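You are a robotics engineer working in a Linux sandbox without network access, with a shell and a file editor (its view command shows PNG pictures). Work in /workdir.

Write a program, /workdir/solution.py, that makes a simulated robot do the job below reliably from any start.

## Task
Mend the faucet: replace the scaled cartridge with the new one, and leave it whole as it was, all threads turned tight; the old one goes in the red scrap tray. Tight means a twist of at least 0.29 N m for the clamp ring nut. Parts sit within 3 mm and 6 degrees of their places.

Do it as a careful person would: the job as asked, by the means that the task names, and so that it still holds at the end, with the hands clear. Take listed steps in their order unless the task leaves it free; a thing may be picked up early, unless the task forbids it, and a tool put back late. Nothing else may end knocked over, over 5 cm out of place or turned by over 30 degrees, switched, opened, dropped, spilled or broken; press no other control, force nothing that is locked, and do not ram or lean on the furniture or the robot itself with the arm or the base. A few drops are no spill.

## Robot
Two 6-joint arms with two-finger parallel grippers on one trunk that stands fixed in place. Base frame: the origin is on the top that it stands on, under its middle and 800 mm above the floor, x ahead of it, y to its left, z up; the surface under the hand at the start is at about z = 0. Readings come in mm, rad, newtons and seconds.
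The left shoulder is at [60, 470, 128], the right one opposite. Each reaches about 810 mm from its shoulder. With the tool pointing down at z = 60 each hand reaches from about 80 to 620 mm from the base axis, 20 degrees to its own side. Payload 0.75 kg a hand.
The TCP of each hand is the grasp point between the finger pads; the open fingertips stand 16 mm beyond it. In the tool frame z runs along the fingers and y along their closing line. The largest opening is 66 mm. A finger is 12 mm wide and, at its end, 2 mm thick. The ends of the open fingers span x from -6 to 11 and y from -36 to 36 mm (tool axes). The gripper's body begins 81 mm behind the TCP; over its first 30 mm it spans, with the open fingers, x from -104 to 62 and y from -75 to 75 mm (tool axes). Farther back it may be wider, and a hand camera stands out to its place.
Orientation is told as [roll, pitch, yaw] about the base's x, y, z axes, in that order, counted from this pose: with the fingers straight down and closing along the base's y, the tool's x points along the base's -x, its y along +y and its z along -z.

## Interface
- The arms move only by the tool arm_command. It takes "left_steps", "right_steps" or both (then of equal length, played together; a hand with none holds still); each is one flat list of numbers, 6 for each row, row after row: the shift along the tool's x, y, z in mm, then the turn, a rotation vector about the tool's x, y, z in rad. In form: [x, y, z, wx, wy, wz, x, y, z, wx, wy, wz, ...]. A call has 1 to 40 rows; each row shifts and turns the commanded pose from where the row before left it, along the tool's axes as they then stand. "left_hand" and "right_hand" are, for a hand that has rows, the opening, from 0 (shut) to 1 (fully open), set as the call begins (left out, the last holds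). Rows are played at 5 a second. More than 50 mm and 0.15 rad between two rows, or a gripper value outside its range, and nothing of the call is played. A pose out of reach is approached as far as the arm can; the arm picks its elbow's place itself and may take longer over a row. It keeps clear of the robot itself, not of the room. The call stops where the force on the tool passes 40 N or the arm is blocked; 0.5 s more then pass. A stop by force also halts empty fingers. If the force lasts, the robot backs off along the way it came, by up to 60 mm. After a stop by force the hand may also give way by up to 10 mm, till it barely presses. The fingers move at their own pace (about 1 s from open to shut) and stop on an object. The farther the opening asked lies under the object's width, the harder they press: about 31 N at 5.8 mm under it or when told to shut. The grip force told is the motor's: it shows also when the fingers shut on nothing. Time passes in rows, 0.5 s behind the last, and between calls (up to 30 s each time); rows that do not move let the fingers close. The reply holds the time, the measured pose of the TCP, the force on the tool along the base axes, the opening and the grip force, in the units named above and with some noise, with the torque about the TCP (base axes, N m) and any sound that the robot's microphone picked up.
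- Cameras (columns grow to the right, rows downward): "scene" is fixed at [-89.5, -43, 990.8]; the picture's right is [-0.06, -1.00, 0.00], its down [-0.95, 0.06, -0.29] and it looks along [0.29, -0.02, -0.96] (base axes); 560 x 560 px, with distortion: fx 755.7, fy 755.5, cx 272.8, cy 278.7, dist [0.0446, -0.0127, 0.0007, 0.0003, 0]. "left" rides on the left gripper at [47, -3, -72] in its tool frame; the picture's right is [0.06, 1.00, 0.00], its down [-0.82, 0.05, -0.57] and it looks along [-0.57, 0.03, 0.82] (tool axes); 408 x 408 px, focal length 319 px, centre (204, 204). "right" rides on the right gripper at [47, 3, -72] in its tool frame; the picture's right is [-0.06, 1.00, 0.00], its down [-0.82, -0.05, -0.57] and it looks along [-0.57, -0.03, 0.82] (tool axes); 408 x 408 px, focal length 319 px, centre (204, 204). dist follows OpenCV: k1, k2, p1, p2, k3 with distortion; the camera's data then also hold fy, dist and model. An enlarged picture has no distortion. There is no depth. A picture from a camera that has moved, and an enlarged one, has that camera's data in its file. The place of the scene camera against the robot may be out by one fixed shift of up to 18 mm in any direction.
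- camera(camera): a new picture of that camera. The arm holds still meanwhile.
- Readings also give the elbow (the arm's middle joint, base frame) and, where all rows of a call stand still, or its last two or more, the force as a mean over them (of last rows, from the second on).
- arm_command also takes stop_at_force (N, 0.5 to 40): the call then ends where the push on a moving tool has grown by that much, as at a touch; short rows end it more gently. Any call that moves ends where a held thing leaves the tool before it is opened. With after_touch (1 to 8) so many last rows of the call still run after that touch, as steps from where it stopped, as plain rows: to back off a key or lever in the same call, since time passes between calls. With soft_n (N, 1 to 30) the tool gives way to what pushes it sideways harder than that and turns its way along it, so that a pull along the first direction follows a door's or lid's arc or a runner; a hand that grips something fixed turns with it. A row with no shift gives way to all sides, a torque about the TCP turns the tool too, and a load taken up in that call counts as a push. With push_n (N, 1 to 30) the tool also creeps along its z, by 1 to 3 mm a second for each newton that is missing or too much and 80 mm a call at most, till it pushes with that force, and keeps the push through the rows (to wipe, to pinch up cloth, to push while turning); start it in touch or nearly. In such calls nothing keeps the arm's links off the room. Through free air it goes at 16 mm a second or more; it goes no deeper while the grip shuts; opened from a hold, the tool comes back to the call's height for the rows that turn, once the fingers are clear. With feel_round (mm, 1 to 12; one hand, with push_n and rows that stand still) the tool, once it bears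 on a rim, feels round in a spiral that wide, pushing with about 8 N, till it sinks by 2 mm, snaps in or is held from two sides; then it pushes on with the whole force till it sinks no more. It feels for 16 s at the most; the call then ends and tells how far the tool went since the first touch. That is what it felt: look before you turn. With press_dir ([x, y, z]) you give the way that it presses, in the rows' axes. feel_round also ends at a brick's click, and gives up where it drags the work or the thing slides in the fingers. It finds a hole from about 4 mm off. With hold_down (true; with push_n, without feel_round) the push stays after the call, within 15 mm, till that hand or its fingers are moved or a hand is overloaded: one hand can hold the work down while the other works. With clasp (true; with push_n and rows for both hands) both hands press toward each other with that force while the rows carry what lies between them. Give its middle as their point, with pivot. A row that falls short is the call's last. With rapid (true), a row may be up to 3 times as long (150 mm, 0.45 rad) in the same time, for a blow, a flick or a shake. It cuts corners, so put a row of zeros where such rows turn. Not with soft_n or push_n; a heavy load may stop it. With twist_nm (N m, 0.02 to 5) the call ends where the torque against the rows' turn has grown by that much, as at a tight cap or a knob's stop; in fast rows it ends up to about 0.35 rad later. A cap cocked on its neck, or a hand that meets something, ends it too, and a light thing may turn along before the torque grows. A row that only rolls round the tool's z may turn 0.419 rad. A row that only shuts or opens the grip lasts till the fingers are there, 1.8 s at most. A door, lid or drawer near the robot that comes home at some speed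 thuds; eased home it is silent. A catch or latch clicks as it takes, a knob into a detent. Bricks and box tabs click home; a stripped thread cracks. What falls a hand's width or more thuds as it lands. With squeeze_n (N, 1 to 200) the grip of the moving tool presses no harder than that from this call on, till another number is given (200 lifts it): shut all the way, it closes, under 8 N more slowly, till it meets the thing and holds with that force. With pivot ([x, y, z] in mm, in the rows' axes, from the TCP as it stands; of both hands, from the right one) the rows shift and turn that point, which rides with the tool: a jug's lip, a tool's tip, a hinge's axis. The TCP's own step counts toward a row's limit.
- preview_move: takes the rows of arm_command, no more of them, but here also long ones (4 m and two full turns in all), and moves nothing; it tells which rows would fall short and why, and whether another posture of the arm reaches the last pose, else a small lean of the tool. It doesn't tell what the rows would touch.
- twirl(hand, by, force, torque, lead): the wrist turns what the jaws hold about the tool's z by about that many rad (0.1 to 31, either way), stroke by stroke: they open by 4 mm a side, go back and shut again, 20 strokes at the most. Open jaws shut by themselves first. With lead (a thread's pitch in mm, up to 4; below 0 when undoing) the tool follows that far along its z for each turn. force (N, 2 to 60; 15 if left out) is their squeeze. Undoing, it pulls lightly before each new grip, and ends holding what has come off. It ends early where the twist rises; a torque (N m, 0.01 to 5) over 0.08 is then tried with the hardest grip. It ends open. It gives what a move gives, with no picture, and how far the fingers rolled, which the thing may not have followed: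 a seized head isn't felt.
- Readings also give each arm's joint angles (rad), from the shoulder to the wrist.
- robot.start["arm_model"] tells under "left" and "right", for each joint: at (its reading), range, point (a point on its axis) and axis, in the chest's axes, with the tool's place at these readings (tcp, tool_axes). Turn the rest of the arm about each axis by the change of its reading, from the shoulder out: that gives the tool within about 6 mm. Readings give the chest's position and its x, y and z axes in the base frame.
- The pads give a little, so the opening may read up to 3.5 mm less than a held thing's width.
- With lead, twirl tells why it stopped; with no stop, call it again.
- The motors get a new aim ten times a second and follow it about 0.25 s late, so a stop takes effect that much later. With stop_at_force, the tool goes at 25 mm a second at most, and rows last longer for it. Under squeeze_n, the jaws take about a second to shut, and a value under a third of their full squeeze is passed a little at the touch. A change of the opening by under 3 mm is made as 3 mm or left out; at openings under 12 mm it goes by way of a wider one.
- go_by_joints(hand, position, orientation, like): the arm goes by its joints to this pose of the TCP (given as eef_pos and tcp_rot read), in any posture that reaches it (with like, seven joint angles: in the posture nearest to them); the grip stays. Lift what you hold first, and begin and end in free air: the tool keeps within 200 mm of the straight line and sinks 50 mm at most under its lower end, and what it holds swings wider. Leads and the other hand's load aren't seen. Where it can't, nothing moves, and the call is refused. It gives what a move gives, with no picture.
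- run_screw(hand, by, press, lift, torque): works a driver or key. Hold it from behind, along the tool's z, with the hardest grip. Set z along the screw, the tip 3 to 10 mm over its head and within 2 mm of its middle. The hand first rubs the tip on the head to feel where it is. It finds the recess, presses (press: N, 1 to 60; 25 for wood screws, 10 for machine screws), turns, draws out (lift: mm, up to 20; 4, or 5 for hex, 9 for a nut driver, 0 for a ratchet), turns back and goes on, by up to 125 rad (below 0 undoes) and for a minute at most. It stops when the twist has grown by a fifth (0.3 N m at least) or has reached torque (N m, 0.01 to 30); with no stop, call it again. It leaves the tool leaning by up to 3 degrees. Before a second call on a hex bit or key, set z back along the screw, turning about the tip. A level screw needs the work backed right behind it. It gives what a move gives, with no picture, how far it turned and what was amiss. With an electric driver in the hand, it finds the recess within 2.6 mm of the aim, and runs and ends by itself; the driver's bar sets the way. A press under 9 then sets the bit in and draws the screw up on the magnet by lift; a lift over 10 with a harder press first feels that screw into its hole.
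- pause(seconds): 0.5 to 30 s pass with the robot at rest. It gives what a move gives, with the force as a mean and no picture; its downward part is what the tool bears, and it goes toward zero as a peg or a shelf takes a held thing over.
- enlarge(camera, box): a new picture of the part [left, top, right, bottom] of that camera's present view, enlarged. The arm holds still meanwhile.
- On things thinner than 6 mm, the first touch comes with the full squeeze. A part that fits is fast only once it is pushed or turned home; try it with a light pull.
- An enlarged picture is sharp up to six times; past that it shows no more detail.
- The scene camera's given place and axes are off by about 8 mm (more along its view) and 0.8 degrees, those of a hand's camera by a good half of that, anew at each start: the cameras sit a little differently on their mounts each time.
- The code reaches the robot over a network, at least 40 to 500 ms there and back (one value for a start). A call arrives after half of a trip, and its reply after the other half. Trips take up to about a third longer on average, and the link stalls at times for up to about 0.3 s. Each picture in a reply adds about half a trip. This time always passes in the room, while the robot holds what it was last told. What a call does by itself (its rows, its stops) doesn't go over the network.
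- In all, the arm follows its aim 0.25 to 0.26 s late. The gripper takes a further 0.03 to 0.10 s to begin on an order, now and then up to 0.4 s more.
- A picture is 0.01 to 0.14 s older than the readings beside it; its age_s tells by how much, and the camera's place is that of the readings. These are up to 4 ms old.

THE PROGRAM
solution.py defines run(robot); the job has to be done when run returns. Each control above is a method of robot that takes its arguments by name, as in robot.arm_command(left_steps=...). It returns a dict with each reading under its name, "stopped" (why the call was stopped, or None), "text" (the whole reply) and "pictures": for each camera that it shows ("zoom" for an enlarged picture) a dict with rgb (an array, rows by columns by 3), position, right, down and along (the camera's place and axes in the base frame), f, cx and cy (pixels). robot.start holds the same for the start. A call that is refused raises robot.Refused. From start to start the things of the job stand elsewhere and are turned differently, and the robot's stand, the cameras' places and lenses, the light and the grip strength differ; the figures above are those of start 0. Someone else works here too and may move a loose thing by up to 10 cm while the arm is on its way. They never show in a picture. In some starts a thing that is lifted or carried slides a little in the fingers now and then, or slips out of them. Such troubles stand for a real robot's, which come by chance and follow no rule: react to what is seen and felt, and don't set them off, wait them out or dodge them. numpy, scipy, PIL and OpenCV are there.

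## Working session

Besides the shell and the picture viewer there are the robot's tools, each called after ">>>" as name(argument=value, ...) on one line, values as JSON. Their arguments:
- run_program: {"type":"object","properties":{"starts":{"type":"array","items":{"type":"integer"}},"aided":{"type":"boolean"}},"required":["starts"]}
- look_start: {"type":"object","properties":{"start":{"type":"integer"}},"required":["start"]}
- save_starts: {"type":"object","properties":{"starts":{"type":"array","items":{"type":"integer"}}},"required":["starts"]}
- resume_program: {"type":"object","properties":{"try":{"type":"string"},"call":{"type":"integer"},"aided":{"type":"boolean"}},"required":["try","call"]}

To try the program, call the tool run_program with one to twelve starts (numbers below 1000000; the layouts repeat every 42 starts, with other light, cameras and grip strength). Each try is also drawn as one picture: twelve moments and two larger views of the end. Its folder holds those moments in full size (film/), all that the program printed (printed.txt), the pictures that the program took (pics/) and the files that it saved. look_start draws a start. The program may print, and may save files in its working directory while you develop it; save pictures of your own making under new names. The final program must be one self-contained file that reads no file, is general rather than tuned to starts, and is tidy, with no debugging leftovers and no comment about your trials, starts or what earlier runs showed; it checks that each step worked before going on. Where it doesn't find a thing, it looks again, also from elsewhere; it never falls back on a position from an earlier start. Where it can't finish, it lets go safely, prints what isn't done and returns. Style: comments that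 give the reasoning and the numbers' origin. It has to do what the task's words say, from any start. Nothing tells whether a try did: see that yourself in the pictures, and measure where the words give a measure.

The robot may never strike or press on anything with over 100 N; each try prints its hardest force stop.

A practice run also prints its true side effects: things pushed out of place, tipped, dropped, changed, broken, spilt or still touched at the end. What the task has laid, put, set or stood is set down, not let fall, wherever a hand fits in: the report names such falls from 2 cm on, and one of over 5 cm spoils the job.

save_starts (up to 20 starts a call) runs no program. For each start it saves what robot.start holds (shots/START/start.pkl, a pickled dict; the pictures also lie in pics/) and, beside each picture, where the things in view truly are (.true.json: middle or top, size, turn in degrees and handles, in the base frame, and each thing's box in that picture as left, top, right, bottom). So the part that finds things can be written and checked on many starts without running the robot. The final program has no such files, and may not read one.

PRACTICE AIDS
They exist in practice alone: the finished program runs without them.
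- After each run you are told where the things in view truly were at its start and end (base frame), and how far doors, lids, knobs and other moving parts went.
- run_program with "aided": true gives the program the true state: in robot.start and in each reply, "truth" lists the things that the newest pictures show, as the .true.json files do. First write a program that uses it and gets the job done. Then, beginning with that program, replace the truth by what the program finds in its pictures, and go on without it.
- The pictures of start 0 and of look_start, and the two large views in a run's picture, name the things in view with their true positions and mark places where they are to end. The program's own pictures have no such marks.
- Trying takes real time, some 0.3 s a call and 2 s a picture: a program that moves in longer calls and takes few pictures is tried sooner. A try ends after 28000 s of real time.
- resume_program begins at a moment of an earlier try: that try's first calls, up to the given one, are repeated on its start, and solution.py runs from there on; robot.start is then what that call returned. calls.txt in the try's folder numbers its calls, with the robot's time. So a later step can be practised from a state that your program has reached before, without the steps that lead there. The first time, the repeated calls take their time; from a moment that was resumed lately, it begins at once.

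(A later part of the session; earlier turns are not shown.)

```bash
cd /workdir; ls; ls dev dev/src runs; wc -l dev/src/*; cat dev/build.py; cat dev/src/10_geom.py dev/src/20_picture.py
```

```text
dev
pics
runs
shots
solution.py
start0
dev:
a.png
an1.py
an2.py
an3.py
an4.py
an5.py
an6.py
an7.py
an8.py
an9.py
ba.py
base.py
build.py
cal.pkl
lib.py
m0.png
m1.png
m2.png
m3.png
mont.py
plot.py
src
summ.py
t1.py
t2.py
trk.pkl
vis0.py

dev/src:
10_geom.py
20_picture.py
30_board.py
40_model.py

runs:
002_start1
005_start0
006_start4
007_start11
007_start4
007_start46
008_start23
008_start25
008_start67
008_start77
   91 dev/src/10_geom.py
  100 dev/src/20_picture.py
  159 dev/src/30_board.py
  217 dev/src/40_model.py
  567 total
import sys,glob
src=''.join(open(f).read() for f in sorted(glob.glob('/workdir/dev/src/*.py')))
open('/workdir/dev/lib.py','w').write(src)
if len(sys.argv)>1: src+='\n'+''.join(open(f).read()+'\n' for f in sys.argv[1:])
open('/workdir/solution.py','w').write(src.rstrip()+'\n')
import math

import cv2
import numpy as np
from scipy.optimize import least_squares
from scipy.spatial.transform import Rotation

# Units: mm, rad, N. Unless said otherwise, places are in the BENCH frame: its origin is on the
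# table under the faucet's axis, z is up and the spout points along -y.

inv = np.linalg.inv
norm = np.linalg.norm
UP = np.array([0.0, 0.0, 1.0])
TOOL_DOWN = np.diag([-1.0, 1.0, -1.0])      # the tool's axes at roll = pitch = yaw = 0


class Failed(Exception):
    """A step that did not work; the text says which."""


def turn(vector):
    return cv2.Rodrigues(np.asarray(vector, float))[0]


def turn_vector(matrix):
    return Rotation.from_matrix(matrix).as_rotvec()


def pose(axes, place):
    result = np.eye(4)
    result[:3, :3], result[:3, 3] = axes, place
    return result


def flat_pose(x, y, yaw=0.0, z=0.0):
    return pose(turn([0, 0, yaw]), [x, y, z])


def down_pose(x, y, z, yaw):
    """The tool with its fingers straight down; at yaw 0 they close along y."""
    return pose(turn([0, 0, yaw]) @ TOOL_DOWN, [x, y, z])


def nudged(start, step):
    """A pose shifted by step[:3] and turned about its own origin by step[3:], in outer axes."""
    return pose(turn(step[3:]) @ start[:3, :3], start[:3, 3] + step[:3])


def shifted(start, x=0.0, y=0.0, z=0.0):
    return pose(start[:3, :3], start[:3, 3] + [x, y, z])


def gap(goal, start):
    """The step that nudges start into goal."""
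    return np.r_[goal[:3, 3] - start[:3, 3], turn_vector(goal[:3, :3] @ start[:3, :3].T)]


def apply(frame, points):
    return np.asarray(points, float) @ frame[:3, :3].T + frame[:3, 3]


def unit(vectors):
    return vectors / (norm(vectors, axis=-1, keepdims=True) + 1e-12)


def wrap(angle, period=2 * math.pi):
    return (angle + period / 2) % period - period / 2


def heading(frame):
    """The yaw of a frame, read from its y axis, which an upright part and the tool share."""
    return math.atan2(-frame[0, 1], frame[1, 1])


def tilt_of(frame):
    return math.acos(min(1.0, abs(frame[2, 2])))


def ring(radius, z, count=24):
    angles = np.arange(count) * 2 * math.pi / count
    return np.c_[radius * np.cos(angles), radius * np.sin(angles), np.full(count, float(z))]


def cylinder(radius, bottom, top):
    return np.vstack([ring(radius, bottom), ring(radius, top)])


def box(xs, ys, zs):
    return np.array([[x, y, z] for x in xs for y in ys for z in zs], float)


# ---------------------------------------------------------------------------------------------
# Pictures
# ---------------------------------------------------------------------------------------------

def sample(image, pixels):
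    """Bilinear samples at an (n, m, 2) array of pixels."""
    pixels = np.asarray(pixels, np.float32)
    return cv2.remap(image, pixels[..., 0], pixels[..., 1], cv2.INTER_LINEAR,
                     borderMode=cv2.BORDER_REPLICATE)


def blur(image, sigma):
    return cv2.GaussianBlur(image, (0, 0), sigma)


class Picture:
    """A pinhole picture. Its pose starts as the robot told it and is corrected by its owner."""

    def __init__(self, data):
        self.f, self.size = data["f"], data["rgb"].shape[0]
        self.centre = np.array([data["cx"], data["cy"]]) - 0.5      # told from the pixel's corner
        rgb = data["rgb"]
        if data.get("dist") is not None:
            cx, cy = self.centre
            lens = np.array([[self.f, 0, cx], [0, data.get("fy", self.f), cy], [0, 0, 1]])
            ideal = np.array([[self.f, 0, cx], [0, self.f, cy], [0, 0, 1]])
            rgb = cv2.undistort(rgb, lens, np.asarray(data["dist"], float), None, ideal)
        self.rgb = rgb.astype(np.float32)
        axes = np.column_stack([data["right"], data["down"], data["along"]])
        self.pose = pose(Rotation.from_matrix(axes).as_matrix(), data["position"])
        # Ratios of the colours stay the same in a shadow, unlike the brightness.
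        smooth = blur(self.rgb, 0.9) + 6
        self.blue = np.log(smooth[..., 2] / smooth[..., 0])
        self.deep = np.log(smooth[..., 2] / smooth[..., 1])
        self.warm = np.log(smooth[..., 0] / smooth[..., 1])
        self.light = smooth.mean(2)
        self.board_blue = self._board_level()
        self.hidden = np.zeros(self.blue.shape, np.uint8)           # behind the hand's own fingers

    def _board_level(self):
        """The board is by far the largest blue thing: about 0.8 to 1.2, by the colour cast."""
        counts, edges = np.histogram(self.blue[self.light > 25], 45, (0.6, 1.5))
        if counts.sum() < 300:
            return 1.0
        return float(edges[np.convolve(counts, np.ones(7), "same").argmax()]) + 0.01

    def project(self, points, camera=None):
        camera = self.pose if camera is None else camera
        local = (np.asarray(points, float) - camera[:3, 3]) @ camera[:3, :3]
        return self.f * local[..., :2] / np.maximum(local[..., 2:], 1.0) + self.centre

    def depth(self, points, camera=None):
        camera = self.pose if camera is None else camera
        return (np.asarray(points, float) - camera[:3, 3]) @ camera[:3, 2]

    def rays(self, pixels):
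        local = (np.asarray(pixels, float) - self.centre) / self.f
        return np.concatenate([local, np.ones_like(local[..., :1])], -1) @ self.pose[:3, :3].T

    def at_height(self, pixels, z):
        rays = self.rays(pixels)
        reach = (z - self.pose[2, 3]) / np.minimum(rays[..., 2:], -1e-3)
        return self.pose[:3, 3] + reach * rays

    def inside(self, pixels, margin=3):
        return ((pixels > margin) & (pixels < self.size - 1 - margin)).all(-1)

    def lookup(self, image, pixels):
        index = np.clip(np.rint(pixels), 0, self.size - 1).astype(int)
        return image[index[..., 1], index[..., 0]]

    def paint(self, canvas, points, value, camera=None):
        """Fills the outline of a convex solid on a canvas of any scale."""
        camera = self.pose if camera is None else camera
        local = (points - camera[:3, 3]) @ camera[:3, :3]
        near = local[:, 2] < 10
        if near.all():
            return
        if near.any():      # cut off what lies behind the lens
            behind, ahead = local[near][:, None], local[~near][None]
            share = (10 - behind[..., 2:]) / (ahead[..., 2:] - behind[..., 2:])
            local = np.vstack([local[~near], (behind + share * (ahead - behind)).reshape(-1, 3)])
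        pixels = self.f * local[:, :2] / local[:, 2:] + self.centre
        pixels = (pixels + 0.5) * canvas.shape[0] / self.size - 0.5
        cv2.fillConvexPoly(canvas, cv2.convexHull(np.rint(pixels * 8).astype(np.int32)), value,
                           cv2.LINE_8, 3)

    def outline(self, solids, margin=0, camera=None):
        mask = np.zeros(self.blue.shape, np.uint8)
        for solid in solids:
            self.paint(mask, solid, 1, camera)
        return cv2.dilate(mask, np.ones((2 * margin + 1,) * 2, np.uint8)) if margin else mask

    def normals(self, points, tangents, camera=None):
        """Where the points of an edge fall in the picture, and the edge's normals there."""
        pixels = self.project(points, camera)
        along = unit(self.project(points + 0.1 * tangents, camera) - pixels)
        return pixels, np.c_[-along[:, 1], along[:, 0]]
```

```bash
cd /workdir; cat dev/src/30_board.py dev/src/40_model.py
```

```text
# ---------------------------------------------------------------------------------------------
# The work board and the faucet's base plate: the gauge that every camera is set by
# ---------------------------------------------------------------------------------------------

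# Sizes as measured in pictures from many sides.
BOARD_X, BOARD_Y, BOARD_TOP = (-95.0, 175.0), (-300.0, 280.0), 9.0
PLATE_X, PLATE_Y, PLATE_TOP = (-49.9, 49.9), (-104.9, 54.8), 23.0
BOARD = box(BOARD_X, BOARD_Y, (0, BOARD_TOP))
PLATE = box(PLATE_X, PLATE_Y, (BOARD_TOP, PLATE_TOP))
BODY = [cylinder(32, PLATE_TOP, 27), cylinder(27.5, PLATE_TOP, 94), box((-15, 15), (-112, 0), (45, 72))]
WHOLE_FAUCET = BODY + [cylinder(27.5, 84, 112), cylinder(18, 112, 144), box((-11, 11), (-86, 0), (132, 149))]


def slab_edges(xs, ys, zs, rounding, eye, spacing):
    """The outline of a slab with rounded edges as seen from eye: points, tangents, outward normals."""
    parts = []
    for axis, side in ((0, 0), (0, 1), (1, 0), (1, 1)):
        out, along = np.eye(3)[axis] * (2 * side - 1), np.eye(3)[1 - axis]
        low, high = (ys, xs)[axis]
        level = (xs, ys)[axis][side]
        side_seen = (eye[axis] - level) * out[axis] > -rounding
        z = zs[0] + rounding if side_seen else zs[1] - rounding
        core = np.abs(out) * level - out * rounding + UP * z
        normal = unit(np.cross(along, eye - core))
        normal *= np.sign(normal @ out)
        points = core + normal * rounding + np.arange(low + 6, high - 5, spacing)[:, None] * along
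        parts.append(np.hstack([points, np.tile(np.r_[along, normal], (len(points), 1))]))
    return np.vstack(parts)


def board_edges(picture, reach, covers):
    """Finds the borders of the blue within reach pixels of where the picture's pose puts them.

    Returns the model's points, the pixels found and the normals (toward the blue)."""
    eye = picture.pose[:3, 3]
    rim = slab_edges(BOARD_X, BOARD_Y, (0, BOARD_TOP), 1.5, eye, 4.0)
    rim[:, 6:] *= -1
    model = np.vstack([rim, slab_edges(PLATE_X, PLATE_Y, (BOARD_TOP, PLATE_TOP), 2.0, eye, 3.0)])
    blocked = picture.outline(covers, 5) | picture.hidden
    pixels = picture.project(model[:, :3])
    keep = (picture.depth(model[:, :3]) > 20) & picture.inside(pixels) & (picture.lookup(blocked, pixels) == 0)
    # The plate hides the rim of the board behind it from a low eye.
    keep[:len(rim)] &= picture.lookup(picture.outline([PLATE], 4), pixels[:len(rim)]) == 0
    model = model[keep]
    if len(model) < 8:
        return np.zeros((0, 3)), np.zeros((0, 2)), np.zeros((0, 2))
    points = model[:, :3]
    pixels, normals = picture.normals(points, model[:, 3:6])
    normals *= np.sign(((picture.project(points + model[:, 6:]) - pixels) * normals).sum(1))[:, None]

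    def across(image, middles, steps):
        return sample(image, middles[:, None] + steps[None, :, None] * normals[:, None])

    steps = np.arange(-reach - 4, reach + 4.01, 0.5)
    blue = across(picture.blue, pixels, steps)
    inner, outer = blue[:, 16:], blue[:, :-16]
    score = np.minimum(inner - outer, 0.6) * (np.abs(inner - picture.board_blue) < 0.25)
    score *= across(picture.warm, pixels, steps)[:, :-16] < 0.55            # not the red tray
    score += 0.3 * np.clip(blue[:, 10:-6] - blue[:, 6:-10], 0, 0.5) - 0.1 * np.abs(steps[8:-8]) / reach
    found = pixels + steps[8:-8][score.argmax(1)][:, None] * normals
    # To a fraction of a pixel: the share of blue in each sample, with the other colour nulled.
    steps = np.arange(-3.5, 3.51, 0.25)
    for _ in range(2):
        colours = across(picture.rgb, found, steps)
        level = colours[..., 2] - colours[..., 0] * np.exp(across(picture.blue, found, np.array([-3.0])))
        low, high = level[:, :4].mean(1, keepdims=True), level[:, -4:].mean(1, keepdims=True)
        share = np.clip((level - low) / np.maximum(high - low, 1.0), -0.2, 1.2)
        found = found + np.clip(5.25 * (0.5 - share[:, 4:-4].mean(1)), -1.5, 1.5)[:, None] * normals
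    good = (score.max(1) > 0.3) & picture.inside(found) & (picture.lookup(blocked, found) == 0)
    return points[good], found[good], normals[good]


def edge_errors(picture, camera, points, pixels, normals):
    """The edges' misses in pixels, and their derivatives by a nudge of the camera."""
    offset = points - camera[:3, 3]
    local = offset @ camera[:3, :3]
    flat = local[:, :2] / local[:, 2:]
    errors = ((picture.f * flat + picture.centre - pixels) * normals).sum(1)
    slope = np.c_[normals, -(normals * flat).sum(1)] * (picture.f / local[:, 2:]) @ camera[:3, :3].T
    return errors, np.c_[-slope, np.cross(slope, offset)]


def rough_align(picture, covers, spread):
    """Slides a drawing of the board over the blurred picture; works from some 60 pixels off."""
    size = 136
    seen = (picture.blue > picture.board_blue - 0.28).astype(np.float32)
    known = ((picture.hidden == 0) & (picture.warm < 0.55) & (picture.light > 16)).astype(np.float32)
    seen, known = (cv2.resize(a, (size, size), interpolation=cv2.INTER_AREA) for a in (seen, known))
    start, step = picture.pose, np.zeros(6)

    def misses(step):
        canvas = np.zeros((size, size), np.float32)
        for solid, value in [(BOARD, 1), (PLATE, 0)] + [(cover, 0) for cover in covers]:
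            picture.paint(canvas, solid, value, nudged(start, step))
        return (canvas - seen) * known

    probes = np.diag([4.0, 4.0, 4.0, 0.015, 0.015, 0.015])
    for sigma in (12, 12, 8, 8, 5, 5, 3, 3, 2, 2):
        errors = blur(misses(step), sigma).ravel()
        slopes = np.array([blur(misses(step + p) - misses(step - p), sigma).ravel() / (2 * p.sum())
                           for p in probes])
        weights = 0.2 / (1 + (errors / 0.3) ** 2)
        step -= np.linalg.solve((slopes * weights) @ slopes.T + np.diag(spread ** -2.0),
                                (slopes * weights) @ errors + step / spread ** 2)
    picture.pose = nudged(start, step)


def align(picture, covers, spread, reaches=(12, 5, 3)):
    """Corrects a picture's pose by the board's edges. Returns how many of them fit."""
    start, fitting = picture.pose, 0
    for reach in reaches:
        edges = board_edges(picture, reach, covers)
        for _ in range(5):
            errors, slopes = edge_errors(picture, picture.pose, *edges)
            weights = 2 / (1 + (errors / (0.15 * reach)) ** 2)
            step = np.linalg.solve((slopes.T * weights) @ slopes + np.diag(spread ** -2.0),
                                   (slopes.T * weights) @ errors + gap(picture.pose, start) / spread ** 2)
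            picture.pose = nudged(picture.pose, -step)
            fitting = int((np.abs(errors) < 1).sum())
    return fitting


def find_bench(picture):
    """The bench frame in the base frame and the count of edge points that bear it out, or None.

    The picture (with its pose in the base frame) is laid onto the board's plane, and a drawing of
    the board is tried there in every place and turn. The base plate lies off the board's middle,
    so its edges tell the two ends apart."""
    cell, half, told = 5.0, 150, picture.pose
    axis = (np.arange(2 * half) - half) * cell
    ground = np.stack(np.meshgrid(axis + 250, axis, [BOARD_TOP], indexing="ij"), -1)[:, :, 0]
    pixels = picture.project(ground)
    blue = sample(picture.blue, pixels) - picture.board_blue
    bare = (blue < -0.6) & (sample(picture.light, pixels) > 75) & (sample(picture.warm, pixels) < 0.4)
    votes = np.where(np.abs(blue) < 0.25, 1.0, np.where(bare, -1.0, -0.15))     # dark: an arm in the way
    votes = (votes * (picture.inside(pixels) & (picture.depth(ground) > 20))).astype(np.float32)
    grid = np.stack(np.meshgrid(*[np.arange(-80, 81) * cell] * 2, [0.0], indexing="ij"), -1)[:, :, 0]
    best, middle = 1200, None                       # at least a quarter of the board must show
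    for yaw in np.radians(np.arange(-90, 90, 2.0)):
        x, y = np.abs(np.moveaxis(grid @ turn([0, 0, yaw]), -1, 0)[:2])
        outside = np.maximum(x - np.ptp(BOARD_X) / 2, y - np.ptp(BOARD_Y) / 2)
        drawing = np.where(outside < 0, 1.0, np.where(outside < 25, -0.5, 0.0))
        scores = cv2.matchTemplate(votes, drawing.astype(np.float32), cv2.TM_CCORR)
        i, j = np.unravel_index(scores.argmax(), scores.shape)
        if scores[i, j] > best:
            best, middle = scores[i, j], flat_pose(*ground[i + 80, j + 80, :2], yaw)
    if middle is None:
        return None
    results = []
    spread = np.array([25, 25, 20, 0.03, 0.03, 0.05])
    for end in (0, math.pi):
        picture.pose = inv(middle @ flat_pose(0, 0, end) @ flat_pose(-np.mean(BOARD_X), -np.mean(BOARD_Y))) @ told
        rough_align(picture, WHOLE_FAUCET, spread)
        results.append((align(picture, WHOLE_FAUCET, spread), picture.pose))
    fitting, picture.pose = max(results, key=lambda result: result[0])
    bench = told @ inv(picture.pose)
    return flat_pose(bench[0, 3], bench[1, 3], heading(bench)), fitting


# ---------------------------------------------------------------------------------------------
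# Where a hand truly is
# ---------------------------------------------------------------------------------------------

JOINTS = [0, 1, 3, 4, 5, 6]         # of the seven that are told, the third is a dummy
FULL_OPENING = 66.0
# Corners of an open finger's outline as its camera sees it (tool frame, the finger at +y): back
# of the outer edge, outer tip, near and far corner of the tip, back of the far edge.
FINGER = np.array([[13.26, 42.85, -6], [8.31, 35.0, 16], [8.31, 33.41, 16], [-1.81, 33.41, 16],
                   [-8.84, 34.43, -14]])


def finger_corners(sign, opening):
    return (FINGER + [0, (opening - FULL_OPENING) / 2, 0]) * [1, sign, 1]


def finger_edges():
    """Points and tangents along the outline of both open fingers."""
    points, tangents = [], []
    for sign in (-1, 1):
        corners = finger_corners(sign, FULL_OPENING)
        for a, b, count, margin in ((0, 1, 14, 0.06), (2, 3, 8, 0.15), (3, 4, 18, 0.06)):
            points.append(corners[a] + np.linspace(margin, 1 - margin, count)[:, None] * (corners[b] - corners[a]))
            tangents.append(np.tile(unit(corners[b] - corners[a]) * sign, (count, 1)))
    return np.vstack(points), np.vstack(tangents)


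class Chain:
    """The arm's geometry as the robot tells it, in the base frame."""

    def __init__(self, start, side):
        told = start["arm_model"][side]
        chest = pose(np.array(start["chest axes"]).T, start["chest position"])
        self.home = np.array(told["at"])[JOINTS]
        self.limits = np.array(told["range"])[JOINTS]
        self.points = apply(chest, np.array(told["point"])[JOINTS])
        self.axes = unit(np.array(told["axis"])[JOINTS] @ chest[:3, :3].T)
        self.tool = chest @ pose(Rotation.from_matrix(np.array(told["tool_axes"]).T).as_matrix(), told["tcp"])
        self.shoulder = self.points[1]

    def links(self, q):
        """The tool's pose, and a point and the direction of each joint's axis."""
        frame, points, axes = np.eye(4), np.zeros((6, 3)), np.zeros((6, 3))
        for i in range(6):
            points[i], axes[i] = frame[:3, :3] @ self.points[i] + frame[:3, 3], frame[:3, :3] @ self.axes[i]
            spin = turn(self.axes[i] * (q[i] - self.home[i]))
            frame = frame @ pose(spin, self.points[i] - spin @ self.points[i])
        return frame @ self.tool, points, axes

    def forward(self, q):
        return self.links(q)[0]

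    def jacobian(self, q):
        tool, points, axes = self.links(q)
        return np.vstack([np.cross(axes, tool[:3, 3] - points).T, axes.T])

    def inverse(self, goal, q):
        """The joints for a pose, in the posture of q; None where it is out of reach."""
        q = np.array(q, float)
        for _ in range(60):
            tool, points, axes = self.links(q)
            step = np.linalg.lstsq(np.vstack([np.cross(axes, tool[:3, 3] - points).T, axes.T]),
                                   gap(goal, tool), rcond=None)[0]
            largest = np.abs(step).max()
            q += step * min(1.0, 0.25 / (largest + 1e-12))
            if largest < 1e-5:
                return q
        return None

    def weight_torques(self, q):
        """N m at each joint from rough link masses; sag and flex both grow with it."""
        tool, points, axes = self.links(q)
        masses = ((0.8, (points[1] + points[2]) / 2, 1), (0.8, (points[2] + points[4]) / 2, 2),
                  (0.9, apply(tool, [-10, 0, -115]), 5))
        torques = np.zeros(6)
        for mass, place, last in masses:
            lever = place - points[:last + 1]
            torques[:last + 1] += 0.00981 * mass * (axes[:last + 1, 1] * lever[:, 0] - axes[:last + 1, 0] * lever[:, 1])
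        return torques


class View:
    """A hand camera's picture, with the joint readings that it was taken at."""

    def __init__(self, picture, q, opening, covers):
        self.picture, self.q, self.opening, self.covers = picture, q, opening, covers
        self.edges = None
        self.slack = np.zeros(6)        # what the arm's model leaves unexplained in this one view


class Calibration:
    """Maps joint readings to the true poses of the tool and its camera in the bench frame.

    The readings are off by a fixed angle at each joint and by a little flex, and the camera sits
    some mm off its mount. All of it is fitted to the board's edges and the fingers' outline."""

    OFFSETS, MOUNT, BENCH, FLEX = slice(0, 6), slice(6, 12), slice(12, 16), slice(16, 18)
    SPREAD = np.r_[0.02, 0.02, 0.02, 0.05, 0.04, 0.05, 6, 6, 8, 0.01, 0.01, 0.01, 25, 25, 3, 0.03, 0.0015, 0.008]
    SLACK = np.array([0.25, 0.25, 0.25, 0.001, 0.001, 0.001])

    def __init__(self, chain, mount, bench):
        self.chain, self.told_mount, self.told_bench = chain, mount, bench
        self.x = np.zeros(len(self.SPREAD))
        self.views, self.fingers = [], None

    def offsets(self, q, x=None):
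        x = self.x if x is None else x
        offsets = x[self.OFFSETS].copy()
        offsets[[1, 4]] += x[self.FLEX] * (self.chain.weight_torques(q)[[1, 4]] - [7.0, 0.0])
        return offsets

    def bench(self, x=None):
        dx, dy, dz, yaw = (self.x if x is None else x)[self.BENCH]
        return self.told_bench @ flat_pose(dx, dy, yaw, dz)

    def mount(self, x=None):
        return nudged(self.told_mount, (self.x if x is None else x)[self.MOUNT])

    def tool(self, q, x=None):
        return inv(self.bench(x)) @ self.chain.forward(q + self.offsets(q, x))

    def camera(self, q, x=None):
        return self.tool(q, x) @ self.mount(x)

    def readings_for(self, tool, near):
        """The readings at which the tool truly has this pose; None where it is out of reach."""
        q = self.chain.inverse(self.bench() @ tool, near + self.offsets(near))
        return None if q is None else q - self.offsets(q)

    def place(self, view):
        """Gives a view its camera's pose and marks what the fingers hide in it."""
        picture = view.picture
        picture.pose = nudged(self.camera(view.q), view.slack)
        picture.hidden[:] = 0
        for sign in (-1, 1):
            back, outer, near, far, root = picture.project(finger_corners(sign, view.opening), self.mount())
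            outline = np.array([outer + 600 * unit(back - outer), outer, near, far, far + 600 * unit(root - far)])
            cv2.fillConvexPoly(picture.hidden, np.clip(outline, -9000, 9000).astype(np.int32), 1)
        picture.hidden = cv2.dilate(picture.hidden, np.ones((9 if self.fingers else 41,) * 2, np.uint8))

    def find_fingers(self):
        """The fingers stay put from view to view, so the mean of the views shows them alone."""
        views = [view for view in self.views if view.opening > FULL_OPENING - 1]
        picture = views[0].picture
        mean = np.mean([view.picture.rgb[..., 2] for view in views], 0)
        points, tangents = finger_edges()
        mount = self.mount()
        normals = picture.normals(points, tangents, mount)[1]
        if self.fingers is None:
            span = np.arange(-24, 24.1, 1.5)
            shifts = np.stack(np.meshgrid(span[3:-3], span[3:-3], span), -1).reshape(-1, 3) @ mount[:3, :3].T
            pixels, shade = picture.project(points - shifts[:, None], mount), blur(np.log(mean + 5), 2)
            contrast = (sample(shade, pixels + 4 * normals) - sample(shade, pixels - 4 * normals)).mean(1)
            self.x[6:9] += shifts[contrast.argmax()]
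        pixels = picture.project(points, self.mount())
        steps = np.arange(-7, 7.01, 0.25)
        profile = cv2.blur(sample(mean, pixels[:, None] + steps[None, :, None] * normals[:, None]), (5, 1))
        rise = np.maximum(profile[:, 4:] - profile[:, :-4], 0)
        rise = np.maximum(rise - 0.5 * rise.max(1, keepdims=True), 1e-6)
        self.fingers = (picture, points, pixels + (rise @ steps[2:-2] / rise.sum(1))[:, None] * normals, normals)

    def fit(self, tolerance, rounds=3):
        """Gauss-Newton over all views, with each view's own slack eliminated."""
        probes = np.diag(self.SPREAD * 1e-3)
        for _ in range(rounds):
            matrix, pull, parts = np.diag(self.SPREAD ** -2.0), -self.x / self.SPREAD ** 2, []
            for view in self.views:
                camera = self.camera(view.q)
                by_x = np.array([gap(self.camera(view.q, self.x + p), camera) / p.sum() for p in probes]).T
                errors, slopes = edge_errors(view.picture, nudged(camera, view.slack), *view.edges)
                weights = 2 / max(1.0, tolerance) ** 2 / (1 + (errors / tolerance) ** 2)
                own = (slopes.T * weights) @ slopes
                own_pull = own @ view.slack - (slopes.T * weights) @ errors
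                soften = inv(np.eye(6) + own * self.SLACK ** 2)
                matrix += by_x.T @ soften @ own @ by_x
                pull += by_x.T @ soften @ own_pull
                parts.append((view, by_x, own, own_pull))
            if self.fingers:
                errors, slopes = edge_errors(self.fingers[0], self.mount(), *self.fingers[1:])
                weights = 1 / (1 + errors ** 2)
                matrix[self.MOUNT, self.MOUNT] += (slopes.T * weights) @ slopes
                pull[self.MOUNT] -= (slopes.T * weights) @ errors
            step = np.linalg.solve(matrix, pull)
            self.x += step
            for view, by_x, own, own_pull in parts:
                view.slack = np.linalg.solve(own + np.diag(self.SLACK ** -2.0), own_pull - own @ by_x @ step)
        for view in self.views:
            self.place(view)

    def refine(self, reaches, views=None):
        for reach in reaches:
            for view in self.views if views is None else views:
                self.place(view)
                view.edges = board_edges(view.picture, reach, view.covers)
            self.fit(max(0.4, 0.15 * reach), 2)

    def add_rough(self, view):
        """Takes in a view while the model is still rough."""
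        self.place(view)
        picture = view.picture
        spread = np.array([25, 25, 12, 0.06, 0.06, 0.06]) * (0.5 if self.views else 1.0)
        rough_align(picture, view.covers, spread)
        align(picture, view.covers, spread, (14, 8))
        view.edges = board_edges(picture, 6, view.covers)
        self.views.append(view)
        for tolerance in (30, 8, 3):
            self.fit(tolerance, 2)

    def misfit(self):
        """The worst view's share of edge points that the model misses by over a pixel."""
        shares = []
        for view in self.views:
            errors = edge_errors(view.picture, self.camera(view.q), *view.edges)[0]
            shares.append(np.mean(np.abs(errors) > 1.2) if len(errors) > 40 else 1.0)
        return max(shares)
```

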